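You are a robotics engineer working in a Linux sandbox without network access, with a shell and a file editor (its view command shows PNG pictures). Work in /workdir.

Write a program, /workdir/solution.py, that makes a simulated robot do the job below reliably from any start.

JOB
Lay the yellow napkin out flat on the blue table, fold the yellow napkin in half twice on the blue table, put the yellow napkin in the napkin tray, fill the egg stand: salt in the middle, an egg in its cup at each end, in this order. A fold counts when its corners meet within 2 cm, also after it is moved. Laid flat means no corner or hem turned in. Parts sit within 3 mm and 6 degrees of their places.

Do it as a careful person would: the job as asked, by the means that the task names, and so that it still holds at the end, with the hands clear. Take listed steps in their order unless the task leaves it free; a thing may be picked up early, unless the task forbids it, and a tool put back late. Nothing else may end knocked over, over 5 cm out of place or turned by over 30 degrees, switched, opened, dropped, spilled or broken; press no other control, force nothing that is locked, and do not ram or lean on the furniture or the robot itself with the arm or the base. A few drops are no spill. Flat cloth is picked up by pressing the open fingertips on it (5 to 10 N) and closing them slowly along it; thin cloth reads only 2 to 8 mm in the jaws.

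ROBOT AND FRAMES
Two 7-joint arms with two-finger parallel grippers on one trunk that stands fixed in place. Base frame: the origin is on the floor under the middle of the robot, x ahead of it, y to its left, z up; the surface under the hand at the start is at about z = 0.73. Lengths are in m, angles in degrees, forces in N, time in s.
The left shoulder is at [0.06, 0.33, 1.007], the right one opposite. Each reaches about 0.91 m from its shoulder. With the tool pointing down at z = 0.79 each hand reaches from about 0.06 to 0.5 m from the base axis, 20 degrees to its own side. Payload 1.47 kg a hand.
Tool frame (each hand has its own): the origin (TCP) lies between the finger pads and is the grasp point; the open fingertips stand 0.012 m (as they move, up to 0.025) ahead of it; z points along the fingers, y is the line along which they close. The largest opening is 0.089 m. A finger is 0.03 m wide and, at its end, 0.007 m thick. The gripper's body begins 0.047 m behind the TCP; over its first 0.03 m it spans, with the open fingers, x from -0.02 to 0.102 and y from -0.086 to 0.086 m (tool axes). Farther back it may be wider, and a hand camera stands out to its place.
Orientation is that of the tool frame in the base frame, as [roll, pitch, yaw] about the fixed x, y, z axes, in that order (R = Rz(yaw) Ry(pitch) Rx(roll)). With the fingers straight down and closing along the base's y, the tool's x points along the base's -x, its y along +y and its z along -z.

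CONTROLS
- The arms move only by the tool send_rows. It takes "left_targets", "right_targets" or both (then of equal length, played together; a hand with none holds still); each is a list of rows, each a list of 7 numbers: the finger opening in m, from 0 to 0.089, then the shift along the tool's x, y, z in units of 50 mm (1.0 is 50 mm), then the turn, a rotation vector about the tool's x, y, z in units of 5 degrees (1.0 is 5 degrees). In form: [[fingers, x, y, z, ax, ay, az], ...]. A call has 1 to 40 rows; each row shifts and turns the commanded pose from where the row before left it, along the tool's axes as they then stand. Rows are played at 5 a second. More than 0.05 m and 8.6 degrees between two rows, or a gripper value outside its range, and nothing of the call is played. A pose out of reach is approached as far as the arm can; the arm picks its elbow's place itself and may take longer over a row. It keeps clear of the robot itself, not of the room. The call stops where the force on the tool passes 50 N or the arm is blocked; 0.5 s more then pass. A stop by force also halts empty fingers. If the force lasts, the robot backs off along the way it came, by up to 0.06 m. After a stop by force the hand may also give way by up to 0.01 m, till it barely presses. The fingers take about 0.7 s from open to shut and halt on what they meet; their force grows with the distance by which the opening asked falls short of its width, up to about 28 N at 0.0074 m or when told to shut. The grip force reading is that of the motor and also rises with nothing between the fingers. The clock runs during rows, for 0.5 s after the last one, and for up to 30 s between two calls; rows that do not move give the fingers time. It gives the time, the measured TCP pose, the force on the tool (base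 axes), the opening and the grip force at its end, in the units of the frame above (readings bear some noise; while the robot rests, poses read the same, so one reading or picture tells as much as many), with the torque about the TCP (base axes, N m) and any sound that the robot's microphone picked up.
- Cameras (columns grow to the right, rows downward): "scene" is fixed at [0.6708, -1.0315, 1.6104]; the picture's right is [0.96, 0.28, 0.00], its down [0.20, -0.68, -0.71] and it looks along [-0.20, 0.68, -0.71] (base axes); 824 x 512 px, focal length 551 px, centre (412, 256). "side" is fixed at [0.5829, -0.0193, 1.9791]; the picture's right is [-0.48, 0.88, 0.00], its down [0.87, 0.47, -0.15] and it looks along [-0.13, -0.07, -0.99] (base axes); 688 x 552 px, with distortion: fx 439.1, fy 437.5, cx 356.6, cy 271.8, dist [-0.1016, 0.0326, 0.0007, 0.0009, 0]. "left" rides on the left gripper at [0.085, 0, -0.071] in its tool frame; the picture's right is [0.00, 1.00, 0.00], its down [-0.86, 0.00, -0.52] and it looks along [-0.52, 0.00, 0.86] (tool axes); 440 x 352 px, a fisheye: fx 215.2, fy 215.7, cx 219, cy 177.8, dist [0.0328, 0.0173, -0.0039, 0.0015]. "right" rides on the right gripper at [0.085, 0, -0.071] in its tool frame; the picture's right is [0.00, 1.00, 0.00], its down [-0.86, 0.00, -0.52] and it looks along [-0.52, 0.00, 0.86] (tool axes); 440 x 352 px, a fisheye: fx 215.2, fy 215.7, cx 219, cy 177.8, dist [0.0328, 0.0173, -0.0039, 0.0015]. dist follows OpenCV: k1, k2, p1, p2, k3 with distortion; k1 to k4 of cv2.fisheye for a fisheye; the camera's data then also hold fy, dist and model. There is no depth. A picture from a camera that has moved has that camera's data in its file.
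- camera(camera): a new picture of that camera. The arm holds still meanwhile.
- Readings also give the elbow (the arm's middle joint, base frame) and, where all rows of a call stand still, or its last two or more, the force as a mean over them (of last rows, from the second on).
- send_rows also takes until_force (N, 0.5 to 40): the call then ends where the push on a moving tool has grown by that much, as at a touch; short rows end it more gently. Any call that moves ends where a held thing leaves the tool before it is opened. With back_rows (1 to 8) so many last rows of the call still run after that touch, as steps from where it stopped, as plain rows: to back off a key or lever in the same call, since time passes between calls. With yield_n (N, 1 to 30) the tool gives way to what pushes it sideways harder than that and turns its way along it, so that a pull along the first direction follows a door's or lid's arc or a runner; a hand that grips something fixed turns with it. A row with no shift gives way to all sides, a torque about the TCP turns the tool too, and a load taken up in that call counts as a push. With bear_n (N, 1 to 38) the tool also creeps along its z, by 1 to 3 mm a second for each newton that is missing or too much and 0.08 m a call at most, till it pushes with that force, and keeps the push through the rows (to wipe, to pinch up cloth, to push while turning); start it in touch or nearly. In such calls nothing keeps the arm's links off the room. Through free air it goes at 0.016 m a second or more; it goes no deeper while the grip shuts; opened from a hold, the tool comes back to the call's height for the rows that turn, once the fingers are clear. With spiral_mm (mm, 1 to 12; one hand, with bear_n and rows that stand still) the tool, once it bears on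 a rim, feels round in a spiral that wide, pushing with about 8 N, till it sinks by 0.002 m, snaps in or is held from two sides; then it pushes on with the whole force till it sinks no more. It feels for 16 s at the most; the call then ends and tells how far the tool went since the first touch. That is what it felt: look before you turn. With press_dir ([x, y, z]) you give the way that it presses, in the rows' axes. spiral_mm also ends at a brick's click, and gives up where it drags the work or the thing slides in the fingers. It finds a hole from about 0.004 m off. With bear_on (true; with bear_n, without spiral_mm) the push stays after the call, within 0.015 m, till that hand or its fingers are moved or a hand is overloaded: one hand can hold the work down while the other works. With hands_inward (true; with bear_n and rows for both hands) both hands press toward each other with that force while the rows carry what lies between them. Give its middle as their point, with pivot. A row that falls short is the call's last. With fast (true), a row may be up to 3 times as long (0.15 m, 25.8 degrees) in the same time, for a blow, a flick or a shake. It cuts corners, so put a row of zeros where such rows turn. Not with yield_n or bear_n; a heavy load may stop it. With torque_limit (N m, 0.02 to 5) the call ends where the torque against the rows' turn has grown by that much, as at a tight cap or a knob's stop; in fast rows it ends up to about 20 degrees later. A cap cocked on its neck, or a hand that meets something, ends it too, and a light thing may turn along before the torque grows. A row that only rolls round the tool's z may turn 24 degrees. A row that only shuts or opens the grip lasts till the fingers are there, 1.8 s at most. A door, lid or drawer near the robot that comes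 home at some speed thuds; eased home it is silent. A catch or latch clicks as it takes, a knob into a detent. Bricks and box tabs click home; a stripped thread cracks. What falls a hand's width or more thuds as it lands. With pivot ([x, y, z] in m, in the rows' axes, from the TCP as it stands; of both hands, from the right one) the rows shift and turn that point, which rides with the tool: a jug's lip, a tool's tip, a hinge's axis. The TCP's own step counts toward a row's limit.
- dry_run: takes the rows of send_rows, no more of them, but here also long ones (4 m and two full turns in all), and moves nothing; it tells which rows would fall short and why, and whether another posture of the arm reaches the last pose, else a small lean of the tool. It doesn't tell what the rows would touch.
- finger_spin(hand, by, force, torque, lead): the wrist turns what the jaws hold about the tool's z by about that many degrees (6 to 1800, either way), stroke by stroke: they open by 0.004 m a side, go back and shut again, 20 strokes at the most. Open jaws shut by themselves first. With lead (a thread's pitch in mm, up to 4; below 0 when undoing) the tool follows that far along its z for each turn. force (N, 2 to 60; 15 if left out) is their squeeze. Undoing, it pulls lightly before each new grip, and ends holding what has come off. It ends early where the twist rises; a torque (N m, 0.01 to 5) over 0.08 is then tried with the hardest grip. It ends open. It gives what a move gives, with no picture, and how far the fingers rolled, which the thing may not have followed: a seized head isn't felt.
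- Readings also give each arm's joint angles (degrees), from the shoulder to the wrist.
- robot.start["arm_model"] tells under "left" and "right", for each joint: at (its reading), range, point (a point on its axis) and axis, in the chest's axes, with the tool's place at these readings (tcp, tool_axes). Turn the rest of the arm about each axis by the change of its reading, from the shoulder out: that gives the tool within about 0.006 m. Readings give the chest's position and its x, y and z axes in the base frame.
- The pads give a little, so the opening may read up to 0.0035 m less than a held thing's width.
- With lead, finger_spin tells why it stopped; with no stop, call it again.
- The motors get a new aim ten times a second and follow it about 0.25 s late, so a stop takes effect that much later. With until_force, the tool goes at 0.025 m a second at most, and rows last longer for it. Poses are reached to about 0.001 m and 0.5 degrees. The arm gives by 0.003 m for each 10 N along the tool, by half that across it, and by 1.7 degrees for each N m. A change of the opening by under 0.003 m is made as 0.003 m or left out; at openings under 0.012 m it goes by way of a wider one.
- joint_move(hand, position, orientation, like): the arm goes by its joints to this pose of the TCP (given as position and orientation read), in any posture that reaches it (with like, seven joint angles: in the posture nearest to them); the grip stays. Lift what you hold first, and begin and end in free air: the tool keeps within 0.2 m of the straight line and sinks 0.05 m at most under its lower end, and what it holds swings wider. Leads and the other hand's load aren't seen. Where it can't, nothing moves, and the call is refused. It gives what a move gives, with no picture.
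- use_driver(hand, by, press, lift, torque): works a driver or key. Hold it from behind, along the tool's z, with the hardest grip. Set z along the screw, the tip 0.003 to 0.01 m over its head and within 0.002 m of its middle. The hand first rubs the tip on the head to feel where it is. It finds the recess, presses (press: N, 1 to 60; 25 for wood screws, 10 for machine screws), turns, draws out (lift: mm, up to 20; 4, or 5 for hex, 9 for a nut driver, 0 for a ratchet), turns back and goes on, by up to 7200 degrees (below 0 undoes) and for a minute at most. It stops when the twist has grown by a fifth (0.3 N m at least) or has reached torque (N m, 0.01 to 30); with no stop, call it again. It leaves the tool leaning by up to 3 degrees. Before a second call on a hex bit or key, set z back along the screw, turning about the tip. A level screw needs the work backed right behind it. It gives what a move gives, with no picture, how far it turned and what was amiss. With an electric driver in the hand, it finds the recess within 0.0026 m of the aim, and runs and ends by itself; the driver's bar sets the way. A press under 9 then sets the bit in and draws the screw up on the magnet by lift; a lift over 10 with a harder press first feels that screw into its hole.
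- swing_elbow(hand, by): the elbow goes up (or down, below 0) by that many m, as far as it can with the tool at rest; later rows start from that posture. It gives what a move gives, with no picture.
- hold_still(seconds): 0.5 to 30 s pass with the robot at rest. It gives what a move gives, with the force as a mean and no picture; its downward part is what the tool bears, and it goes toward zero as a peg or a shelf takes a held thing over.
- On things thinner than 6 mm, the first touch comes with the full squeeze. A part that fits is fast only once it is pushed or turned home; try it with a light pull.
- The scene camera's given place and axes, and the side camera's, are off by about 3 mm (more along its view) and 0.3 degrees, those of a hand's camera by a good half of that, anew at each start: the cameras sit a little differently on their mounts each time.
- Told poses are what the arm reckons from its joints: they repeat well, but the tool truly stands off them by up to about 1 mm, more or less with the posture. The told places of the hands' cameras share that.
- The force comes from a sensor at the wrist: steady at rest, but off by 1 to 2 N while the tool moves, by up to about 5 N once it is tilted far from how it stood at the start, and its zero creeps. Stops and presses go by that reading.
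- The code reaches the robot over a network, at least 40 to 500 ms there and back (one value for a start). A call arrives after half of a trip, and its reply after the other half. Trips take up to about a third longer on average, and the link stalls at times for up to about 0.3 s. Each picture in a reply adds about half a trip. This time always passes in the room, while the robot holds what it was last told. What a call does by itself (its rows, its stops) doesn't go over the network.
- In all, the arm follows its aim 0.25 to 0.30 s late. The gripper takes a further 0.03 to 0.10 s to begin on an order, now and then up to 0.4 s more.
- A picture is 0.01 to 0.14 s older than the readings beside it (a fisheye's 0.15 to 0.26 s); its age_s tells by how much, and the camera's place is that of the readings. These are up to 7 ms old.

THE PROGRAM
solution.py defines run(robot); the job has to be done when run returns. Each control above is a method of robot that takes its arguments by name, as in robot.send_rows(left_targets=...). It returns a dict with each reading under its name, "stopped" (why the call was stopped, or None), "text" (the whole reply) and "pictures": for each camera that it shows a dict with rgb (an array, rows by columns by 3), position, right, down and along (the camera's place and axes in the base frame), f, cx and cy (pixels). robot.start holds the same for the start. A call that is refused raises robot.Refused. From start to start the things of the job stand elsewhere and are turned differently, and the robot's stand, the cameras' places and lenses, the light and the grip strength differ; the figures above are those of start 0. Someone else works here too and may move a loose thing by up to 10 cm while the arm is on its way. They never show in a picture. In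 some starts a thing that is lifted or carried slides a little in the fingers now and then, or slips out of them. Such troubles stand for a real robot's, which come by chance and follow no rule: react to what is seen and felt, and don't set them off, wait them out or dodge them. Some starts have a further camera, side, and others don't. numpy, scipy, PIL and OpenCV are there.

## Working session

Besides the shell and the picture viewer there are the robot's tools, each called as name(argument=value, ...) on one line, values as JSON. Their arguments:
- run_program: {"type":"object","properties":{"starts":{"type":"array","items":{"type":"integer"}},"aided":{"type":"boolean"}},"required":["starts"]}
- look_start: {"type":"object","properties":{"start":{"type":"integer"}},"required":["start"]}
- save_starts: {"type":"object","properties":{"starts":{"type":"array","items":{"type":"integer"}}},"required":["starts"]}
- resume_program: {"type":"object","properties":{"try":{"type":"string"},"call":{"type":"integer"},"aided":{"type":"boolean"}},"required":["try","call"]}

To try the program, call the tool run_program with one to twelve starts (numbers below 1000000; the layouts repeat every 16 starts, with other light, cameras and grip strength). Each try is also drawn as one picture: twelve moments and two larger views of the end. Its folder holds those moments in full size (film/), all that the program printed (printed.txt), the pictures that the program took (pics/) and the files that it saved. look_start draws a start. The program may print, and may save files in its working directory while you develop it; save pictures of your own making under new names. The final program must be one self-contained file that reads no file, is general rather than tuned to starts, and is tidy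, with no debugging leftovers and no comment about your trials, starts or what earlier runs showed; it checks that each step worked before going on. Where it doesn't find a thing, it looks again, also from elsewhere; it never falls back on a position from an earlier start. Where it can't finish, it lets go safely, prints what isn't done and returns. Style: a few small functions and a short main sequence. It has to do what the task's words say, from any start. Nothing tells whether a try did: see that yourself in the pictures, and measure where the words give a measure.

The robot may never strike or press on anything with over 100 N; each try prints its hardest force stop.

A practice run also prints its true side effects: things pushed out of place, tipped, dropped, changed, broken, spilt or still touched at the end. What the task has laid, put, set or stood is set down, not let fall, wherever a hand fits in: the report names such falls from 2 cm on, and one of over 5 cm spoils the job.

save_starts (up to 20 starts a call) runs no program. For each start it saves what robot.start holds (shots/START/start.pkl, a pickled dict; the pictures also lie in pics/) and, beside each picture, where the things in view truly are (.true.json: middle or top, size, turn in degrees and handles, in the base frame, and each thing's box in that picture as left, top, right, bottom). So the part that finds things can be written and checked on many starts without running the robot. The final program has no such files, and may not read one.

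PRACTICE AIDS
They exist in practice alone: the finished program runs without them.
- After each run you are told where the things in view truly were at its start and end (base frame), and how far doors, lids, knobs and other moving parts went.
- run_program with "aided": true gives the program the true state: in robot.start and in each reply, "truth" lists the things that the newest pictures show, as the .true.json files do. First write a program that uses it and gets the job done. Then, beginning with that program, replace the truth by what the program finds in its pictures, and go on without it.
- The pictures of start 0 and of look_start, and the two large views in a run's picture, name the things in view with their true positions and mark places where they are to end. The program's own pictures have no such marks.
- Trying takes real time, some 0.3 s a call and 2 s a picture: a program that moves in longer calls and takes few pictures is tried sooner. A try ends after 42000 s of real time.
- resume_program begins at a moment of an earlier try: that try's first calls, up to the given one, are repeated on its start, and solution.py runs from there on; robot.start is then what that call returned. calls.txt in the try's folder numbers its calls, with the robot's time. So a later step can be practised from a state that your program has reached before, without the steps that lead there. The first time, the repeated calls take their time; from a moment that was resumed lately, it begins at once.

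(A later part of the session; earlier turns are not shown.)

```bash
cd /workdir; ls; wc -l src/*; cat src/h_fold.py
```

```text
bak
build.sh
dev
exp
mont.py
pics
plot_layouts.py
runs
shots
solution.py
src
start0
v
x.sh
    51 src/a_head.py
   137 src/b_arms.py
   101 src/c_vision.py
   215 src/d_things.py
   364 src/e_place.py
   176 src/f_napkin.py
   322 src/g_cloth.py
   473 src/h_fold.py
   138 src/y_debug.py
    32 src/z_main.py
  2009 total


# ---------------------------------------------------------------- sliding and folding

QUARTER = (CLOTH / 2 + 0.005,) * 2
OVERHANG = 0.029                        # of the napkin's end beyond the table's edge, to be taken by its faces
SAG = 0.008                             # slack that keeps the hands from pulling against each other
DEPTHS = np.array([0.036, 0.021])       # of the left and right fingertips under that end


def swept(corners, goal, spin, bow=np.zeros(2)):
    """The places that these points pass as their middle goes to the goal, bowing aside, and they turn about it."""
    middle = corners.mean(0)
    return np.array([middle + share * (goal - middle) + np.sin(np.pi * share) * bow + (corners - middle) @ turn(UP, share * spin)[:2, :2].T
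                     for share in np.linspace(0, 1, 7)])


def room_along(table, stages):
    return table.room(np.concatenate([resample(stage, 60) for stage in stages])).min()


def push(arms, table, spots, yaws, opening, floor=0.0):
    """Presses on the napkin and takes it along, each hand through its spots and yaws; False if the arms cannot."""
    def pose(stage, height):
        return {h: tips_at(xy[stage], height, reaching(h, at(xy[stage], TABLE + TIPS + height), yaws[h][stage]), opening) for h, xy in spots.items()}
    path = [pose(stage, floor) for stage in range(7)]
    if not all(is_clear(table, leg) for leg in path) or not arms.can(pose(0, 0.12), *path[::2]):
        return False
    if arms.travel(pose(0, 0.12)) or not bear_down(arms, path[0], 4):
        return False
    sunk = {h: UP * (arms.position(h)[2] - path[0][h][0][2]) for h in spots}
    arms.move(*({h: (p + sunk[h], axes) for h, (p, axes, _) in leg.items()} for leg in path[1:]), step=0.015, bear_n=4)
    arms.move({'step': 0.015, **{h: (arms.position(h) + UP * 0.03,) for h in spots}}, {h: (arms.position(h) + UP * 0.11,) for h in spots})
    truth(arms, 'slid')
    return True


def slide(arms, table, outline, way, centre, spins):
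    """Brings the napkin to this centre with both hands and turns it by one of the spins; gives that spin."""
    corners = outline.facing(-way)
    shift = (centre - corners.mean(0)) @ way
    for spin in spins:
        goal = centre + (max(0, table.front + 0.02 - swept(corners, centre, spin)[-1, :, 0].min()), 0)
        routes = [swept(corners, goal, spin, bow) for bow in sorted(np.mgrid[-0.09:0.04:0.03, -0.04:0.05:0.02].reshape(2, -1).T, key=np.linalg.norm)]
        stages = max(routes, key=lambda route: min(0.012, room_along(table, route), route[..., 0].min() - table.front))
        depths = (0.6, 0.4) if spin < -30 else (0.7 if shift > 0 else 0.2,) * 2
        spots = {h: np.array([(1 - depth) * side, (1 - depth) * (1 - side), depth * (1 - side), depth * side]) @ stages
                 for h, depth, side in zip(HANDS, depths, (0.88, 0.12))}
        log('SLIDE', spin, goal - corners.mean(0))
        if push(arms, table, spots, {h: 180 * SIDE[h] + spin * np.linspace(-0.5, 0.5, 7) for h in HANDS}, 0.012):
            return spin
    raise Failed('there is no room to slide the napkin')


def choose_lane(table, patch, width, yaws):
    """The point on the table's front edge and the yaw from which a strip of this width has the most room."""
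    def merit(lane):
        y, yaw = lane
        strip = box((table.front, y) + 0.12 * heading(yaw), (0.24, width), yaw)
        return min(0.025, table.room(resample(strip, 80)).min()) - 0.05 * abs(y - patch.centre[1]) - 0.0003 * abs(yaw)
    y, yaw = max(itertools.product(patch.centre[1] + np.linspace(-0.05, 0.05, 21), yaws), key=merit)
    return np.array([table.front, y]), yaw


class Hem(Bar):
    """Two pinches, with the cameras outward, near the ends of one hem."""
    hang, trail = CLOTH - HEM_BITE, 0.234

    def __init__(self, grips, inset):
        super().__init__(grips)
        self.insets = np.array([inset, inset])

    def landing(self, lower, yaw):
        """Poses that let the held corners down on these two and leave them."""
        end = lower.mean(0) + 0.0195 * heading(yaw) - 0.0015 * heading(yaw + 90)
        return self.laying(end, yaw - 1.7, -heading(yaw), ((0.02, 0.017),), LOOSEN, 0.013)


class Clamps:
    """Both hands, pointing down and inward from the sides, with the napkin's overhanging end between their pads."""
    hands, yaw, hang, trail, insets = HANDS, 0.0, 0.32, 0.214, DEPTHS + 0.005

    def __init__(self, front, sides, pitches):
        tips = sides - DEPTHS * (1, -1)
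        self.front, self.pitches = front, dict(zip(HANDS, pitches))
        self.middle, self.span = np.array([front - 0.02, tips.mean()]), tips[0] - tips[1] - 0.02

    def hand_pose(self, hand, middle, height, yaw, opening, out):
        """A hand with the tip of its lower pad so high and so far out; it leans back when it is high in front of the table."""
        lean = 40 * ramp(self.front - middle[0], -0.04, 0.03) * ramp(height, 0.05, 0.15)
        pitch = self.pitches[hand] - 10 * (hand == 'left' and out < 0.06) * ramp(height, -0.012, 0.006)
        axes = turn(UP, yaw) @ turn((0, 1, 0), lean) @ turn((SIDE[hand], 0, 0), pitch - 90) @ down(180)
        tip = at(middle + SIDE[hand] * (self.span / 2 + out) * heading(yaw + 90), TABLE + height)
        return tip - (TIPS - 0.014 * (opening / OPEN) ** 3) * axes[:, 2] + SIDE[hand] * opening / 2 * axes[:, 1], axes, opening

    def pose(self, middle, height, yaw, opening=0.0, out=0.0):
        return {h: self.hand_pose(h, middle, height, yaw, opening, out) for h in HANDS}

    def taking(self):
        """Poses that bring the lower fingers down beside the end, one after the other in under it, and shut the upper ones on it."""
        beside, rising = (0.02, 0.05, 0.055), (-0.008, 0.045, 0.01)
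        stages = ((beside, (-0.044, 0.08, 0.06), (-0.044, 0.085, 0.018), rising, rising),
                  (beside, (-0.026, 0.056, 0.04), (-0.026, 0.056, 0.04), (-0.026, 0.056, 0.015), rising))
        low = [{h: self.hand_pose(h, self.middle - (back, 0), height, 0, opening, out)
                for h, back, (height, opening, out) in zip(HANDS, (0.005, 0.009), pair)} for pair in zip(*stages)]
        return [self.pose(self.middle + (0.02, 0), 0.09, 0, 0.05, 0.06), *low, *(self.pose(self.middle, 0.007, 0, opening) for opening in (0.035, 0))]

    def lifted(self):
        return self.pose(self.middle + (0.008, 0), 0.045, 0)

    def landing(self, lower, yaw):
        """Poses that let the held corners down on these two, going by the open side, and leave them."""
        end = lower[0] - (self.span / 2 + 0.041) * heading(yaw + 90) + 0.006 * heading(yaw)
        stages = (0.04, 0.03, 0, 0), (0.015, 0.018, 0, 0), (0, 0.016, 0, 0), (0, 0.016, 0.02, 0), (0, 0.018, 0.02, 0.03), (0, 0.035, 0.02, 0.052), (0, 0.12, 0.02, 0.052)
        return [self.pose(end + ahead * heading(yaw), height, yaw, opening, out) for ahead, height, opening, out in stages]


def doubling(bar, edge, yaw, out):
    """Where the free end comes to lie, and the poses that hang it so far out over the table's edge, drag it there and turn back."""
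    way, skew = heading(yaw), bar.span / 2 * abs(np.sin(np.radians(yaw)))
    end, start = edge + (0.03 + skew) * way, edge - (out + skew) * way
    forth = [(start, bar.hang + 0.01), (start, 0.18 if out > 0 else bar.hang), (end + 0.02 * way, 0.15 if out > 0 else bar.hang - 0.04)]
    back = [(end + ahead * way, height) for ahead, height in ((bar.trail, 0.13), (0.165, 0.125), (0.12, 0.1), (0.08, 0.068))]
    return end, [bar.pose(xy, height, yaw) for xy, height in forth + back]


def lower_corners(bar, end, yaw):
    return end + np.outer((bar.span / 2 + bar.insets) * (1, -1), heading(yaw + 90))


def near_corners(arms, table, expected, way):
    """Both near corners, each seen by the hand beside it; one that is not seen is placed by the other."""
    seen = [near_corner(arms, table, h, xy, way) for h, xy in zip(HANDS, expected)]
    log('corners', *seen, 'expected', np.array(expected))
    shifts = [xy - place for xy, place in zip(seen, expected) if xy is not None]
    return expected + np.array(shifts) if shifts else None


def double(arms, table, bar, over, edge, yaw, out):
    """Hangs the napkin from the bar, lays its lower half down and the upper half back on it, corner on corner."""
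    start = doubling(bar, edge, yaw, out)[1][0]
    arms.move(*lifting(bar, over, edge, yaw, bar.hang)[:-1], start, step=0.04)
    truth(arms, 'hung')
    log('hung', *(arms.state[h + '_force'] for h in HANDS))
    posture(arms, 'hung')
    if isinstance(bar, Hem):
        stretch(arms, bar, np.mean([p + TIPS * axes[:, 2] for p, axes, _ in start.values()], 0)[:2], bar.hang + 0.01, yaw, bar.span + 0.025)
    end, legs = doubling(bar, edge, yaw, out)
    arms.move(*legs, {'rows': 2}, step=0.035)
    lower = near_corners(arms, table, lower_corners(bar, end, yaw), heading(yaw))
    truth(arms, 'look')
    lower = lower_corners(bar, end, yaw) if lower is None else lower
    lay(arms, bar.landing(lower, np.clip(bearing(lower[0] - lower[1]) - 90, yaw - 8, yaw + 8)))
    truth(arms, 'released')
    shot(arms, 'left', 'afterleft'), shot(arms, 'right', 'afterright')


def hem_between(table, corners, inset):
    """The pinches for the hem between these two corners, the left one first; None if the hands have no room there."""
    along = unit(corners[1] - corners[0])
    sites = [Site(0, xy + SIDE[h] * inset * along, normal(along), 1.0, 1.0) for h, xy in zip(HANDS, corners)]
    grips = [grip for h, site in zip(HANDS, sites) for _, grip in grips_at(table, h, site, HEM_BITE) if abs(grip.yaw) > 200]
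    return Hem(grips, inset) if len(grips) == 2 else None


def plan_first_fold(arms, table, outline, corners, edge, yaw):
    """The pinches and the distance in front of the table with which the arms can fold from this hem; None if they cannot."""
    for inset, out in itertools.product((0.018, 0.025), (0.04, 0.02, -0.02)):
        bar = hem_between(table, corners, inset)
        if bar:
            end, legs = doubling(bar, edge, yaw, out)
            if bar.can(arms, table, lifting(bar, outline.middle, edge, yaw, bar.hang) + legs + bar.landing(lower_corners(bar, end, yaw), yaw)):
                return bar, out


def fold_first(arms, table, patch, outline):
    """Folds the flat napkin in half, with its crease on the far side, or else slides it to where the hands get at its near hem."""
    corners, lane = outline.facing(-patch.away), choose_lane(table, patch, CLOTH, range(-12, 13, 4))
    plan = plan_first_fold(arms, table, outline, corners, *lane)
    if not plan or not approach(arms, patch, plan[0]):
        skew = wrapped(bearing(corners[0] + corners[3] - corners[1] - corners[2]) - 90 - patch.yaw)
        slide(arms, table, outline, patch.away, patch.point(0.01, 0), [-skew, 0])
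        return
    bar, out = plan
    seen = near_corners(arms, table, corners[:2], heading(bar.yaw))
    if seen is not None and np.abs(seen - corners[:2]).max() < 0.03:
        bar = hem_between(table, seen, bar.insets[0]) or bar
        mark(outline, bar)
        log('FOLD out', out, 'lane', *lane, 'span', bar.span)
        truth(arms, 'before')
        if not pinch(arms, bar):
            double(arms, table, bar, outline.middle, *lane, out)


def front_edge(view, rough):
    """The x of the table's front edge, from a view whose camera stood behind it; the blue's blur reaches a little beyond it."""
    near = np.abs(view.xy[:, 0, 0] - rough) < 0.02
    blue = np.exp(view.light - view.yellow)[near]
    bare = (np.abs(view.red + view.yellow)[near][-6:].max(0) < 0.16) & (blue[-6:].min(0) > 0.6)
    if near.sum() < 35 or bare.sum() < 100:
        return rough
    return view.xy[near, 0, 0][ndimage.gaussian_filter1d(np.diff(blue[:, bare].mean(1)), 1.5).argmax()] + 0.0035


def straightened(outline):
    """The corners of the half-folded napkin, the near left one first, as they would be if its near end did not droop."""
    corners = outline.facing(-heading(0))
    return np.r_[corners[:1:-1] - (CLOTH + 0.004) * unit(corners[2:].sum(0) - corners[:2].sum(0)), corners[2:]]


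def overhang(arms, table, patch, corners):
    """Slides the half-folded napkin square to the table's front edge, till its near end hangs over."""
    edge, _ = choose_lane(table, patch, CLOTH - 0.03, [0])
    spin = 90 - bearing(corners[0] + corners[3] - corners[1] - corners[2])
    turned = swept(corners, corners.mean(0), spin)[-1]
    stages = swept(corners, corners.mean(0) + edge - (OVERHANG + turned[0, 0], turned[:2, 1].mean()), spin)
    log('OVERHANG', spin, edge, stages[0])
    for depth in (0.28, 0.45):
        spots = {h: np.array([(1 - depth) * side, (1 - depth) * (1 - side), depth * (1 - side), depth * side]) @ stages for h, side in zip(HANDS, (0.88, 0.12))}
        if push(arms, table, spots, {h: 270 * SIDE[h] + spin * np.linspace(-0.5, 0.5, 7) for h in HANDS}, 0.012):
            return
    raise Failed("there is no room to slide the napkin over the table's edge")


def poise(arms, bar):
    """Brings the clamps over the napkin's end and swings the elbows till the arms can take it; False if they cannot."""
    above, *legs = bar.taking()
    if arms.travel(above):
        return False
    arms.swing_elbow('left', 0.3)
    for by in (-0.06, -0.06, 0.3):
        posture(arms, 'above')
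        if arms.can(*legs, bar.lifted(), step=0.012):
            return True
        arms.swing_elbow('right', by)
    return arms.can(*legs, bar.lifted(), step=0.012)


def plan_second_fold(arms, table, sides):
    """The flattest clamps, and the distance in front of the table, with which the arms can fold between these sides."""
    for pitches in ((48, 55), (48, 62), (48, 48), (55, 55), (55, 62), (62, 66)):
        bar = Clamps(table.front, sides, pitches)
        if all(is_clear(table, {h: leg[h]}) for leg in bar.taking() for h in HANDS) and poise(arms, bar):
            for out in (0.08, 0.06, 0.045, 0.03):
                end, legs = doubling(bar, bar.middle + (0.02, 0), 0, out)
                legs += bar.landing(lower_corners(bar, end, 0), 0)[2::3]
                if all(is_clear(table, {h: leg[h]}) for leg in legs for h in HANDS) and arms.can(*bar.taking(), *legs):
                    return bar, out
    raise Failed("there is no room to take the napkin at the table's edge")


def fold_second(arms, table, patch, outline):
    """Folds the half-folded napkin, whose crease is on the right, again, or else slides it to where its end can be taken."""
    corners = straightened(outline)
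    log('over', table.front - corners[:2, 0])
    if (np.abs(table.front - OVERHANG - corners[:2, 0]) > (0.007, 0.012)).any():
        return overhang(arms, table, patch, corners)
    across = outline.rim[np.abs(outline.rim[:, 0] - table.front - 0.015) < 0.01, 1]
    bar, out = plan_second_fold(arms, table, np.array([across.max() - 0.002, across.min() + 0.002]))
    log('FOLD out', out, bar.pitches, bar.middle, 'span', bar.span)
    above, beside, below, under, *rising, raised, shut = bar.taking()
    truth(arms, 'before')
    if not is_unmoved(arms, 'left', outline, corners[0] + (0.06, 0)):
        return
    stopped = arms.move(beside) or arms.move(below, under, step=0.006, until_force=15)
    posture(arms, 'under')
    log('under', *(arms.state[h + '_force'] for h in HANDS))
    stopped = stopped or arms.move(*rising, raised, {**shut, 'rows': 6}, {'rows': 1}, step=0.008)
    truth(arms, 'shut')
    log('shut', *(arms.state[h + '_force'] for h in HANDS))
    if stopped or len(holding(arms, HANDS)) < 2:
        arms.move(*[raised] * (not stopped), beside, above, step=0.02)
    else:
        bar.span -= SAG
        arms.move(bar.lifted(), step=0.015)
        log('lift', *(arms.state[h + '_force'] for h in HANDS))
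        peek(arms, HANDS, 'lift')
        double(arms, table, bar, bar.middle + (0.08, 0), bar.middle + (0.02, 0), 0, out)


def fold_in_half(arms, table, patch, outline, fold, folds):
    """Works at a fold till the napkin's outline is no longer that of so many folds; gives its outline then."""
    for attempt in range(5):
        table.front = front_edge(outline.view, table.front)
        fold(arms, table, patch, outline)
        outline = view_napkin(arms, table, patch.centre)
        if outline.misfit(folds) > 0.03:
            break
    return outline


def fold_twice(arms, table, patch, outline):
    """Folds the flat napkin toward the robot, turns its crease to the right and folds it again; gives its outline then."""
    outline = fold_in_half(arms, table, patch, outline, fold_first, 0)
    log('HALF', outline.misfit(1), outline.sides, outline.blunt)
    if outline.misfit(1) > 0.015:
        return outline
    slide(arms, table, outline, patch.away, patch.centre, (-85, -75, -60))
    return fold_in_half(arms, table, patch, view_napkin(arms, table, patch.centre), fold_second, 1)


def shake_out(arms, table, patch, outline):
    """Opens a badly folded napkin by lifting its top layer alone, which a light pinch inside the near left corner takes."""
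    for attempt in range(3):
        corner = outline.nearest(outline.middle + (-0.3, 0.3))
        inside = corner + 0.04 * unit(outline.middle - corner)
        sites = [Site(0, inside - 0.015 * way, way, 0.0, 0.0) for way in CIRCLE[::15]]
        choices = [(-cost, Bar([grip], patch.yaw), False) for site in sites for h in HANDS for cost, grip in grips_at(table, h, site, 0.026)]
        spread(arms, table, patch, outline, *choose_bar(arms, table, patch, outline, choices, False), force=4)
        outline = view_napkin(arms, table, patch.centre)
        log('UNFOLD', outline.misfit(1), outline.misfit(2))
        if min(outline.misfit(1), outline.misfit(2)) > 0.035:
            break
    return outline


def stagger(arms, outline):
    """How far inside the folded napkin's open corner, seen closely, the edges of its upper layers show."""
    corner, right, _, left = outline.facing(-heading(0))
    arms.travel({'right': aside('right', outline.middle), 'left': (at(corner + (-0.07, 0), 0.95), down(180))})
    view = Overhead(look_down(arms, corner + (0.01, 0), height=0.81), corner, 0.055, TABLE + 0.005, 0.0005)
    arms.travel({'left': (at(arms.position('left'), 0.95),)}, {'left': aside('left', outline.middle)})
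    inward = (view.xy - corner) @ np.c_[unit(right - corner), unit(left - corner)]
    cloth = morph((view.red + view.yellow > 0.25) & (np.abs(inward - 0.01).max(-1) < 0.025), cv2.MORPH_ERODE, 4)
    shade, stripe = (np.stack(np.gradient(ndimage.gaussian_filter(plane, 1.3))) for plane in (view.light, view.yellow))
    sudden = np.linalg.norm(shade - ndimage.median_filter(shade, (1, 15, 15)), axis=0)
    edges = cloth & (sudden - 0.5 * ndimage.maximum_filter(np.linalg.norm(stripe, axis=0), 3) > 0.01)
    note_close(arms, view, edges)
    return np.sort((inward[edges] - inward[cloth].min(0)).min(-1))[-40] + 0.002 if edges.sum() > 40 else 0.0


def fold_napkin(arms, table, patch):
    """Lays the napkin flat and folds it twice, anew while the folds are not true; gives its outline."""
    outline = view_napkin(arms, table, patch.centre)
    for attempt, slack in enumerate((0.0155, 0.0165, 0.018, 0.021, 0.025)):
        try:
            if attempt and min(outline.misfit(1), outline.misfit(2)) < 0.035:
                outline = shake_out(arms, table, patch, outline)
            outline = fold_twice(arms, table, patch, lay_flat(arms, table, patch, outline))
        except Failed as error:
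            print(f'Starting on the napkin again: {error}')
            withdraw(arms, table)
            outline = view_napkin(arms, table, patch.centre)
        log('QUARTER', outline.misfit(2), outline.sides, outline.blunt)
        flaw = outline.misfit(2) + 0.7 * stagger(arms, outline) if outline.misfit(2) < 0.03 else 1  # debug
        log('FLAW', flaw, slack)
        if flaw < slack:
            return outline
        if arms.state['time'] > 1100: break  # debug
    raise Failed('the napkin is not folded neatly')


# ---------------------------------------------------------------- stowing

TRAY_FLOOR = 0.233
TOW_BITE = 0.04
TRAIL = 0.135           # from the towing fingers to the part of the napkin that drags


def nudge(arms, table, outline, yaw, goal, spin, floor=0.0):
    """Slides and turns the folded napkin, whose closed corner points along this yaw, with the right hand alone."""
    middle = outline.corners.mean(0)
    spots = swept(middle + np.outer((-0.015, 0.015), heading(yaw)), goal, spin)[:, 0]
    yaws = (yaw + spin / 2 + 90) % 180 - 270 + spin * np.linspace(-0.5, 0.5, 7)
    log('NUDGE', goal - middle, spin)
    return push(arms, table, {'right': spots}, {'right': yaws}, 0.055, floor)


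def closed_corner(outline, yaw):
    """The folded napkin's corner that points about along this yaw, and the yaw of its diagonal."""
    corners = outline.corners
    corner = corners[np.argmax(corners @ heading(yaw))]
    return corner, yaw + wrapped(bearing(corner - corners.mean(0)) - yaw)


def entries(tray):
    """The yaws at which the napkin may be towed into the tray, each with its cost."""
    return [(wrapped(tray.yaw + 45 + 90 * k) + askew, abs(askew) * 2) for k in range(4) for askew in range(-18, 19, 6)]


def line_up(arms, table, outline, yaw):
    """Slides the folded napkin to where a nearly straight tow leads into the tray; gives its yaw there."""
    tray, middle, choices = table.one('tray'), outline.corners.mean(0), []
    for (entry, cost), bend, distance in itertools.product(entries(tray), range(-40, 41, 10), (0.3, 0.33, 0.36)):
        goal, spin = tray.xy - distance * heading(entry + bend * 0.6), wrapped(entry + bend - yaw)
        cost += abs(bend) + 0.1 * abs(spin) + 50 * np.linalg.norm(goal - middle) + 500 * max(0, goal[0] - 0.62)
        choices.append((cost, goal, spin))

    def has_room(choice):
        _, goal, spin = choice
        stages = swept(box(middle, QUARTER, yaw + 45), goal, spin)
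        return stages[-1, :, 0].min() > table.front + 0.01 and table.room(goal + 0.12 * heading(yaw + spin)) > 0.025 and room_along(table, stages[1:]) > 0.005
    for cost, goal, spin in itertools.islice(filter(has_room, sorted(choices, key=lambda choice: choice[0])), 8):
        log('LINE', cost, goal)
        if nudge(arms, table, outline, yaw, goal, spin):
            return yaw + spin
    return yaw


def towing(start, yaw, end, entry):
    """The fingers' places and the napkin's yaws as it is towed on a smooth curve from the start to the end."""
    t, a, b = np.linspace(0, 1, 21)[:, None], start - TRAIL * heading(yaw), end - TRAIL * heading(entry)
    third = np.linalg.norm(b - a) / 3
    trail = (1 - t) ** 3 * a + 3 * t * (1 - t) * ((1 - t) * (a + third * heading(yaw)) + t * (b - third * heading(entry))) + t ** 3 * b
    yaws = yaw + wrapped(bearing(np.gradient(trail, axis=0, edge_order=2).T) - yaw)
    return trail + TRAIL * heading(yaws).T, yaws


def tow(arms, table, patch, outline, yaw):
    """Raises the folded napkin by the corner from which all its layers hang and tows it over the tray's rim; gives its yaw then."""
    (corner, yaw), tray = closed_corner(outline, yaw), table.one('tray')
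    site, choices = Site(0, outline.nearest(corner), -heading(yaw), 1.0, 1.0), []
    for entry, cost in entries(tray):
        path, yaws = towing(site.xy + TOW_BITE * site.inward, yaw, tray.xy + (0.126 - TOW_BITE) * heading(entry), entry)
        choices += [(cost + np.abs(np.diff(yaws)).sum(), path, yaws, Bar([grip], yaw)) for _, grip in grips_at(table, 'right', site, TOW_BITE)]
    for cost, path, yaws, bar in sorted(choices, key=lambda choice: choice[0])[:16]:
        gone = np.r_[0, np.cumsum(np.linalg.norm(np.diff(path, axis=0), axis=1))]
        heights = np.minimum(0.09, np.minimum(0.03 + 1.5 * gone, 0.013 + 0.9 * (gone[-1] - gone)))
        legs = [bar.pose(*stage) for stage in zip(path[1:-1], heights[1:], yaws[1:])] + bar.laying(path[-1], yaws[-1], heading(yaws[-1]), (), LOOSEN, 0.008)
        if all(map(bar.can_turn, yaws, path)) and bar.can(arms, table, legs[:-5:2] + legs[-5:]):
            mark(outline, bar)
            log('STOW', 'tray', tray.xy, tray.yaw, 'cost', cost, 'yaws', yaws[0], yaws[-1], 'final', wrapped(yaws[-1] - tray.yaw) % 90)
            if not (approach(arms, patch, bar) and is_unmoved(arms, 'right', outline, bar.middle)) or pinch(arms, bar):
                return yaw
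            truth(arms, 'lifted')
            arms.move(*legs[:-6], step=0.025)
            lay(arms, legs[-6:])
            truth(arms, 'stowed')
            return yaws[-1]
    raise Failed('there is no room to tow the napkin into the tray')


def find_tray(arms, table, outline):
    """The tray: looked for anew while it is bare, and fitted by its rim in the napkin's view once the napkin covers it."""
    tray = table.one('tray')
    if tray.gap(outline.rim).min() > 0:
        table.survey(arms, {'right': ['tray']})
    else:
        vars(tray).update(vars(refine(outline.view, likeness(outline.view, 'tray') * table.on_top(outline.view.xy), tray)[1]))
    return table.one('tray')


def square_up(arms, table, outline, yaw, over):
    """Slides the folded napkin's open corner into the tray's corner and so far beyond, where the rim evens its layers."""
    tray, middle = table.one('tray'), outline.corners.mean(0)
    spin = 45 - (yaw - tray.yaw) % 90
    sides = heading(yaw + np.array([-45, 45]))
    rim = (outline.rim - middle) @ sides
    reach = -rim[(rim < -0.045).all(1)].min(0)
    log('SQUARE', over, spin, reach, TRAY_FLOOR / 2 + (middle - tray.xy) @ heading(yaw + spin + np.array([-45, 45])) - reach)
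    return nudge(arms, table, outline, yaw, tray.xy - heading(yaw + spin + np.array([-45, 45])) @ (TRAY_FLOOR / 2 + over - reach), spin, 0.006)


def stow(arms, table, patch, outline):
    """Puts the folded napkin in the tray and sees that it lies within the rim."""
    yaw, lined_up = -45, False
    for attempt in range(7):
        tray, yaw = find_tray(arms, table, outline), closed_corner(outline, yaw)[1]
        out = tray.gap(outline.rim).max()
        log('IN TRAY', out, 'yaw', yaw, (yaw - tray.yaw) % 90, outline.middle - tray.xy)
        if out < (-0.009 if attempt < 4 else 0):
            in_tray(arms, yaw)
            square_up(arms, table, outline, yaw, 0.008)
            in_tray(arms, yaw)
            return
        if out < 0.05:
            nudge(arms, table, outline, yaw, tray.xy, 45 - (yaw - tray.yaw) % 90, 0.006)
        elif lined_up or tray.gap(outline.rim).min() < 0:
            yaw = tow(arms, table, patch, outline, yaw)
        else:
            yaw, lined_up = line_up(arms, table, outline, yaw), True
        outline = view_napkin(arms, table, arms.position('right')[:2], TABLE + 0.01)
    raise Failed('the napkin is not in the tray')
```

```bash
cd /workdir; cat src/g_cloth.py; cat src/z_main.py; cat x.sh build.sh; ls exp
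```

```text
# ---------------------------------------------------------------- handling cloth

HELD = 0.0011           # the jaws read more than this with cloth between them
MARGIN = 0.008          # from the cloth's edge to the finger that starts outside it
HEM_BITE = 0.026
# Ways to let go: the opening, then the hand's distances from the end and its heights as it leaves.
STROKE = 0.03, (-0.013, 0.003), (-0.05, 0.003), (-0.05, 0.04), (-0.05, 0.11)
LOOSEN = 0.045, (-0.019, 0.004), (-0.019, 0.012), (-0.019, 0.04), (-0.019, 0.11)
LEANS = Rotation.from_euler('YX', sorted(itertools.product(range(-25, 46, 5), (0, -4, 4, -8, 8)),
                                         key=lambda lean: abs(lean[0]) + 4 * abs(lean[1])), degrees=True).as_matrix()


def tips_at(xy, height, axes, opening):
    """The pose that puts the fingertips over this place, with the hand's lowest point so high above the table."""
    p = at(xy, 0) - TIPS * axes[:, 2]
    return p + UP * (TABLE + height - hand_points(p, axes, opening)[:, 2].min()), axes, opening


class Grip:
    """A pinch across the cloth's edge: one finger starts just outside it, the other stands a bite inside."""

    def __init__(self, hand, site, yaw, bite):
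        self.hand, self.site, self.yaw, self.bite = hand, site, yaw, bite
        self.opening, self.start, self.xy = bite + MARGIN, site.xy + site.inward * (bite - MARGIN) / 2, site.xy + site.inward * bite
        self.beyond, choices = self.xy + 0.3 * self.opening * site.inward, down(yaw) @ LEANS
        reached = np.all([in_reach(hand, at(xy, TABLE) - TIPS * choices[..., 2], choices) for xy in (self.start, self.beyond)], 0)
        self.axes, self.reached = choices[reached.argmax()], reached.any()

    def pose(self, xy, height, opening):
        """The hand over this place; of leaning fingers, the low corners count."""
        return tips_at(xy - self.axes[:2, 0] * np.clip(-0.03 * self.axes[2, 0], -0.01, 0.01), height, self.axes, opening)

    def open(self, height):
        return self.pose(self.start, height, self.opening)

    def shut(self, height):
        return self.pose(self.xy, height, 0.0)

    def lifted(self):
        return self.pose(self.beyond, 0.025, 0.0)

    def cost(self, table):
        room, outer = table.leeway(hand_points(*self.open(0))), self.site.xy - MARGIN * self.site.inward
        if not self.reached or room < 0.002 or outer[0] < table.front + 0.006:
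            return np.inf
        return 4 * abs(self.axes[2, 1]) + 0.6 * abs(self.axes[2, 0]) + 60 * max(0, 0.009 - room)


def grips_at(table, hand, site, bite):
    """The ways in which this hand can pinch at a site, each with its cost."""
    yaws = SIDE[hand] * ((SIDE[hand] * (bearing(site.inward) + 90) + 5) % 180 - 5 + np.array([0, 180]))
    grips = [Grip(hand, site, yaw, bite) for yaw in yaws if abs(yaw) < 335 and wrist_allows(hand, site.xy, yaw)]
    return [(cost, grip) for cost, grip in ((grip.cost(table), grip) for grip in grips) if cost < np.inf]


class Bar:
    """One or two grips that move as a whole; facing along its yaw, the left hand is on the left."""

    def __init__(self, grips, yaw=None):
        self.grips, self.hands = grips, [g.hand for g in grips]
        self.middle, self.span = np.mean([g.xy for g in grips], 0), np.linalg.norm(grips[0].xy - grips[-1].xy)
        self.yaw = (bearing(grips[0].xy - grips[1].xy) + 90) % 360 - 180 if yaw is None else yaw

    def each(self, pose):
        return {g.hand: pose(g) for g in self.grips}

    def pose(self, middle, height, yaw, opening=0.0):
        """The hands with the bar's middle over this place."""
        def pose(g):
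            xy = middle + turn(UP, yaw - self.yaw)[:2, :2] @ unit(g.xy - self.middle) * self.span / 2
            return tips_at(xy, height, reaching(g.hand, at(xy, TABLE + TIPS + height), g.yaw + yaw - self.yaw), opening)
        return self.each(pose)

    def is_roomy(self):
        """Whether the two hands and the cameras that lie between them keep apart."""
        cameras = sum(max(0, SIDE[g.hand] * heading(g.yaw - self.yaw)[1]) for g in self.grips)
        return abs(self.yaw) < 115 and self.span > 0.12 + max(0.05 * cameras, 0.03 * cameras + 0.085 * ramp(abs(self.yaw), 40, 80))

    def can_turn(self, yaw, xy):
        return all(-8 < SIDE[g.hand] * (g.yaw + yaw - self.yaw) < 335 and wrist_allows(g.hand, xy, g.yaw + yaw - self.yaw) for g in self.grips)

    def laying(self, end, yaw, way, path, release, floor=0.0):
        """Poses that lead along this way to the end and let go there."""
        opening, *leaving = release
        return [self.pose(end - back * way, floor + height, yaw, width)
                for steps, width in (((*path, (0, 0.005)), 0.0), (leaving, opening)) for back, height in steps]

    def can(self, arms, table, legs):
        """Whether the hands reach the cloth and then these poses, clear of each other and of the things."""
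        above, on = (self.each(lambda g: g.open(height)) for height in (0.12, 0))
        return all(is_clear(table, leg) for leg in (on, *legs)) and arms.can(above, on, self.each(Grip.lifted), *legs[:-3])


def is_clear(table, poses):
    """Whether hands in these poses are clear of the things and of each other."""
    bodies = [hand_points(*pose) for pose in poses.values()]
    return table.leeway(np.concatenate(bodies)) > 0.002 and (len(bodies) == 1 or spatial.distance.cdist(*bodies).min() > 0.012)


def holding(arms, hands):
    return [h for h in hands if arms.width(h) > HELD]


def let_go(arms, hands):
    arms.move({'rows': 2, **{h: (None, None, 0.035) for h in hands}}, {'step': 0.02, **{h: (arms.position(h) + UP * 0.04,) for h in hands}},
              {h: (at(arms.position(h), max(CLEAR, arms.position(h)[2] + 0.04)),) for h in hands})


def withdraw(arms, table):
    """Sets down on the table whatever the hands still hold, and raises them."""
    held = [h for h in HANDS if arms.width(h) - arms.grip[h] > HELD]
    if held:
        inward = max(0, *(table.front + 0.2 - arms.position(h)[0] for h in held)) * (arms.width(held[0]) < 0.02)
        arms.move({h: (arms.position(h) + (inward, 0, 0.02),) for h in held}, step=0.02)
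        arms.move({h: (at(arms.position(h), TABLE + TIPS + 0.01),) for h in held}, step=0.005, until_force=3)
        arms.move({'rows': 4, **{h: (None, None, arms.width(h) + 0.015) for h in held}})
    arms.move({h: (at(arms.position(h), max(arms.position(h)[2], 0.95)),) for h in HANDS}, step=0.02)


def approach(arms, patch, bar):
    """Brings the bar's hands over their sites, and the other hand out of the way. Gives whether they got there."""
    make_room(arms, patch, bar)
    return not arms.travel(bar.each(lambda g: g.open(0.12)))


def make_room(arms, patch, bar):
    for hand in set(HANDS) - set(bar.hands):
        arms.travel({hand: (at(arms.position(hand), max(arms.position(hand)[2] + 0.03, CLEAR)), None, OPEN)}, {hand: aside(hand, patch.centre)})


def bear_down(arms, poses, force):
    """Lowers the hands to poses on the table and presses; False, with the hands raised, if they meet something on the way."""
    def lifted(height):
        return {h: (p + UP * height, *rest) for h, (p, *rest) in poses.items()}
    if not arms.move(lifted(0.03)):
        arms.move(lifted(0.004), step=0.005, until_force=8)
    if max(np.linalg.norm(arms.position(h) - pose[0]) for h, pose in poses.items()) > 0.013:
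        log('BLOCKED', [arms.position(h) - pose[0] for h, pose in poses.items()])
        arms.move(lifted(0.12))
        return False
    arms.move({'rows': 5, **{h: () for h in poses}}, bear_n=force)
    return True


def pinch(arms, bar, force=10):
    """Presses on the cloth, gathers it between the fingers and lifts it a little. Gives the grips that failed, and then lets go."""
    if not bear_down(arms, bar.each(lambda g: g.open(0)), force):
        return bar.grips
    closing = bar.each(lambda g: (arms.position(g.hand) + at(g.xy - g.start, 0), None, 0.0))
    arms.move({'rows': round(bar.grips[0].opening / 0.005), **closing}, bear_n=force)
    widths = np.array([arms.width(h) for h in bar.hands])
    arms.move(bar.each(lambda g: g.lifted()[:1]), step=0.012)
    log('pinch', [(g.hand[0], np.round(g.xy, 3).tolist(), round(g.yaw), np.round(g.axes[2, :2], 2).tolist()) for g in bar.grips], widths, np.array([arms.width(h) for h in bar.hands]))
    failed = [g for g in bar.grips if not HELD < arms.width(g.hand) < 0.02]
    if failed:
        arms.move(bar.each(lambda g: g.shut(0.012)[:2]), step=0.015)
        arms.move({**bar.each(lambda g: g.open(0.012)), 'rows': 4}, {**bar.each(lambda g: g.open(0.04)), 'step': 0.02}, bar.each(lambda g: g.open(0.12)))
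    return failed


def lifting(bar, over, goal, yaw, hang):
    """Poses that raise the napkin over this place and take it, turning, to the goal."""
    stages = (0.7 * bar.middle + 0.3 * over, 0.4, 0), (0.3 * bar.middle + 0.4 * over + 0.3 * goal, 0.8, 0.25), ((over + goal) / 2, 1, 0.6), (goal, 1, 1)
    return [bar.pose(xy, share * (hang + 0.01), bar.yaw + part * (yaw - bar.yaw)) for xy, share, part in stages]


def stretch(arms, bar, middle, height, yaw, span):
    """Draws the hands apart to this span, or till the cloth between them is taut."""
    if span > bar.span + 0.006:
        bar.span = span
        arms.move(bar.pose(middle, height, yaw), step=0.005, until_force=2)
        tips = [arms.position(h) + TIPS * arms.axes(h)[:, 2] for h in HANDS]
        bar.span = min(span, np.linalg.norm(tips[0] - tips[1]) - 0.005 * bool(arms.state['stopped']))
    log('stretched', bar.span, [arms.width(h) for h in HANDS])


def is_down(arms, poses):
    return all(arms.position(h)[2] < p[2] + 0.03 and np.linalg.norm(arms.position(h) - p) < 0.08 for h, (p, _, _) in poses.items())


def lay(arms, legs):
    """Follows these poses down to the table, lets go there and leaves."""
    *path, end, opened, stroked, raised, clear = legs
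    arms.move(*path, {**end, 'step': 0.015}, {'rows': 1}, step=0.035)
    if not is_down(arms, end):
        for hand in end:
            arms.swing_elbow(hand, 0.3)
        arms.move(end, {'rows': 1}, step=0.02)
    if not is_down(arms, end):
        raise Failed('the arms cannot lay the napkin down')
    log('tips', np.array([arms.position(h) + TIPS * arms.axes(h)[:, 2] for h in end]), [arms.width(h) for h in end])
    log('forces', *(arms.state[h + '_force'] for h in end), *(arms.state[h + '_torque'] for h in end), *(arms.position(h) - end[h][0] for h in end))
    arms.move({**opened, 'rows': 2}, {'rows': 1})
    log('opened', *(arms.position(h) - opened[h][0] for h in end), *(arms.state[h + '_force'] for h in end))
    arms.move({**stroked, 'step': 0.01}, {**raised, 'step': 0.02}, clear)


# ---------------------------------------------------------------- laying the napkin out

def farthest(patch, bar):
    """How far beyond the patch's centre the bar's hands reach the table with some bend left in the arms."""
    aside_by = max(0.33 - SIDE[h] * patch.centre[1] - bar.span / 2 for h in bar.hands)
    return min(0.76, 0.06 + np.sqrt(0.78 ** 2 - aside_by ** 2)) - patch.centre[0]


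def spreading(table, patch, bar, whole, toward):
    """How far the napkin hangs from this bar, where the bar starts to lay it in the patch, and its poses from there.

    It is laid toward the robot, or else away from it, so that its free end is drawn over the table's front edge.
    """
    hang = np.hypot(CLOTH, 0 if whole else CLOTH - 2 * INSET - bar.span) - bar.grips[0].bite
    side = sum(SIDE[g.hand] * g.site.corner for g in bar.grips) * max(0, 0.12 - bar.span / 2) * (bar.span > 0)
    if toward:
        way, end = -patch.away, patch.point(0.025 - CLOTH / 2, 0)
        path = (hang + 0.04, hang + 0.01), (hang - 0.04, hang - 0.04), (0.04, 0.03)
    else:
        way, end = patch.away, patch.point(min(hang + 0.01 - CLOTH / 2, farthest(patch, bar)), side)
        back = min(hang + 0.08, end[0] - table.front + 0.04)
        path = (back, hang + 0.01), (back - 0.02, hang - 0.08), (0.04, 0.03)
    trails_inward = cloth_ahead(bar) * (way @ patch.away) < 0
    return hang, end - path[0][0] * way, bar.laying(end, patch.yaw, way, path, LOOSEN if trails_inward else STROKE)


def cloth_ahead(bar):
    """1 if the cloth lies ahead of the bar's grips, -1 if it lies behind them."""
    return np.mean([g.site.inward for g in bar.grips], 0) @ heading(bar.yaw)


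def bars(table, patch, outline, avoid, chance):
    """Ways to take hold of the napkin: (how much it promises to open it, the bar, whether that holds a whole hem)."""
    sites, bite = outline.sites(), 0.04 if outline.spread < 0.35 else 0.032 if outline.spread < 0.75 else HEM_BITE
    luck = [chance() - 1.5 * sum(np.linalg.norm(s.xy - xy) < 0.02 for xy in avoid)
            - 0.4 * ramp((s.xy - patch.centre) @ patch.away, 0.06, 0.14) * (1 - s.corner) for s in sites]
    options = {h: [grips_at(table, h, site, bite) for site in sites] for h in HANDS}
    for i, j in itertools.combinations(range(len(sites)), 2):
        if 0.12 < np.linalg.norm(sites[i].xy - sites[j].xy) < 0.35:
            worth, whole = outline.worth(sites[i], sites[j])
            for left, right in ((i, j), (j, i)):
                for (cost, a), (more, b) in itertools.product(options['left'][left], options['right'][right]):
                    bar = Bar([a, b])
                    if bar.is_roomy() and bar.can_turn(patch.yaw, patch.centre):
                        yield worth + luck[i] + luck[j] - cost - more - abs(bar.yaw) / 200 - 0.2 * whole * cloth_ahead(bar), bar, whole
    for hand, (i, site) in itertools.product(HANDS, enumerate(sites)):
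        for cost, grip in options[hand][i]:
            yield 0.8 * site.corner + 0.3 * site.tip + luck[i] - cost - 0.5, Bar([grip], patch.yaw), False


def choose_bar(arms, table, patch, outline, choices, may_come_back):
    """The best of these bars that the arms can work, whether it holds a whole hem, and whether to lay toward the robot."""
    budget = {1: 8, 2: 24}
    for merit, bar, whole in sorted(choices, key=lambda choice: -choice[0] - 4 * farthest(patch, choice[1])):
        toward = may_come_back and whole and cloth_ahead(bar) > 0.5
        if budget[len(bar.grips)] and is_clear(table, bar.each(lambda g: g.open(0))):
            budget[len(bar.grips)] -= 1
            hang, start, legs = spreading(table, patch, bar, whole, toward)
            if bar.can(arms, table, lifting(bar, outline.middle, start, patch.yaw, hang) + legs):
                log('BAR', merit, 'whole' if whole else '', 'toward' if toward else '', round(bar.yaw), bar.span, [round(float(g.site.corner), 2) for g in bar.grips], 'facing', cloth_ahead(bar), budget)
                mark(outline, bar)
                return bar, whole, toward
    raise Failed('there is no room to take hold of the napkin')


def spread(arms, table, patch, outline, bar, whole=False, toward=False, force=10):
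    """Lifts the napkin, draws it taut and lays it down. Gives the grips that failed to take hold."""
    failed = pinch(arms, bar, force) if approach(arms, patch, bar) else bar.grips
    if failed:
        return failed
    hang, start, _ = spreading(table, patch, bar, whole, toward)
    arms.move(*lifting(bar, outline.middle, start, patch.yaw, hang), step=0.04)
    if len(holding(arms, bar.hands)) == 2:
        stretch(arms, bar, start, hang + 0.01, patch.yaw, CLOTH - 2 * INSET if whole else min(bar.span + 0.2, CLOTH - 0.012))
    lay_down(arms, table, patch, bar, whole, toward)
    return []


def lay_down(arms, table, patch, bar, whole, toward):
    """Lays the napkin in the patch with those of the bar's hands that still hold it."""
    held = [g for g in bar.grips if g.hand in holding(arms, bar.hands)]
    if not held:
        return let_go(arms, bar.hands)
    if len(held) < len(bar.grips):
        log('LOST ONE')
        bar, whole, toward = Bar(held, bar.yaw), False, False
        make_room(arms, patch, bar)
    lay(arms, spreading(table, patch, bar, whole, toward)[2])


def smooth(arms, table, patch, outline, corner):
    """Strokes a turned-in corner outward with one finger while the other holds the cloth."""
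    site = Site(0, corner, unit(outline.middle - corner), 1.0, 1.0)
    for cost, grip in sorted((pair for h in HANDS for pair in grips_at(table, h, site, 0.06)), key=lambda pair: pair[0]):
        shut, opened, above = ({grip.hand: pose} for pose in (grip.shut(0), grip.open(0), grip.shut(0.12)))
        make_room(arms, patch, Bar([grip], patch.yaw))
        if is_clear(table, shut) and arms.can(above, shut, opened):
            truth(arms, 'rough')
            if not arms.travel(above) and bear_down(arms, shut, 4):
                arms.move({grip.hand: (arms.position(grip.hand) + at(grip.start - grip.xy, 0), None, grip.opening), 'rows': 9}, bear_n=4)
                arms.move({grip.hand: grip.open(0.03), 'step': 0.015}, {grip.hand: grip.open(0.12)})
            truth(arms, 'smooth')
            return


def lay_flat(arms, table, patch, outline):
    """Spreads the napkin again and again till it lies flat; gives its outline."""
    avoid, toward, rng = [], False, np.random.default_rng(0)
    for attempt in range(10):
        for index in range(4):
            corner = outline.facing(-patch.away)[index]
            if outline.is_flat(0.02) and outline.spread > 0.96 and np.linalg.norm(outline.nearest(corner) - corner) > 0.007:
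                log('SMOOTH', index, outline.corners, outline.blunt)
                smooth(arms, table, patch, outline, corner)
                outline = view_napkin(arms, table, patch.centre)
        if outline.is_flat(0.002 * max(1, attempt - 2)):
            return outline
        choices = bars(table, patch, outline, avoid, lambda: rng.uniform(0, 0.2))
        bar, whole, toward = choose_bar(arms, table, patch, outline, choices, not toward)
        failed = spread(arms, table, patch, outline, bar, whole, toward)
        avoid, toward = (avoid + [g.site.xy for g in failed], False) if failed else ([], toward)
        outline = view_napkin(arms, table, patch.centre)
    raise Failed('the napkin does not lie flat')


# ---------------------------------------------------------------- the job

def do_napkin(arms, table):
    patch = choose_patch(table)
    log('PATCH', patch.centre, patch.yaw, 'front', table.front, 'tray', table.one('tray').xy, table.one('tray').yaw)
    clear_patch(arms, table, patch)
    calibrate_right(arms, view_napkin(arms, table, patch.centre).middle)
    table.survey(arms, {'right': ['tray']})
    stow(arms, table, patch, fold_napkin(arms, table, patch))


def run(robot):
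    arms = Arms(robot)
    ARMS.append(arms)  # debug
    try:
        table = Table(arms)
        calibrate(arms, table)
    except (Failed, robot.Refused) as error:
        print(f'Nothing is done: {error}')
        return
    for name, step in (('napkin', do_napkin), ('egg stand', fill_stand)):
        try:
            step(arms, table)
        except (Failed, robot.Refused) as error:
            print(f'The {name} is not done: {error}')
        except Exception:  # debug
            import traceback  # debug
            log(*traceback.format_exc().split('\n')[-6:])
        truth(arms, 'end')
        withdraw(arms, table)
cat src/[a-y]_*.py "$@" > solution.py; python3 -c "import solution"
cd /workdir; cat src/[a-z]_*.py > solution.py; python3 -c "import solution"
base.py
e1.py
e15.py
e18.py
e2.py
e21.py
e22.py
e24.py
e25.py
e26.py
e27.py
e28.py
e30.py
e31.py
e32.py
e33.py
e36.py
e38.py
e39.py
e41.py
e42.py
e43.py
e44.py
e45.py
e46.py
e47.py
e49.py
e50.py
e55.py
e56.py
e57.py
f_cloth_old.py
lib2.py
lib3.py
lib4.py
lib5.py
lib6.py
lib7.py
lib8.py
```

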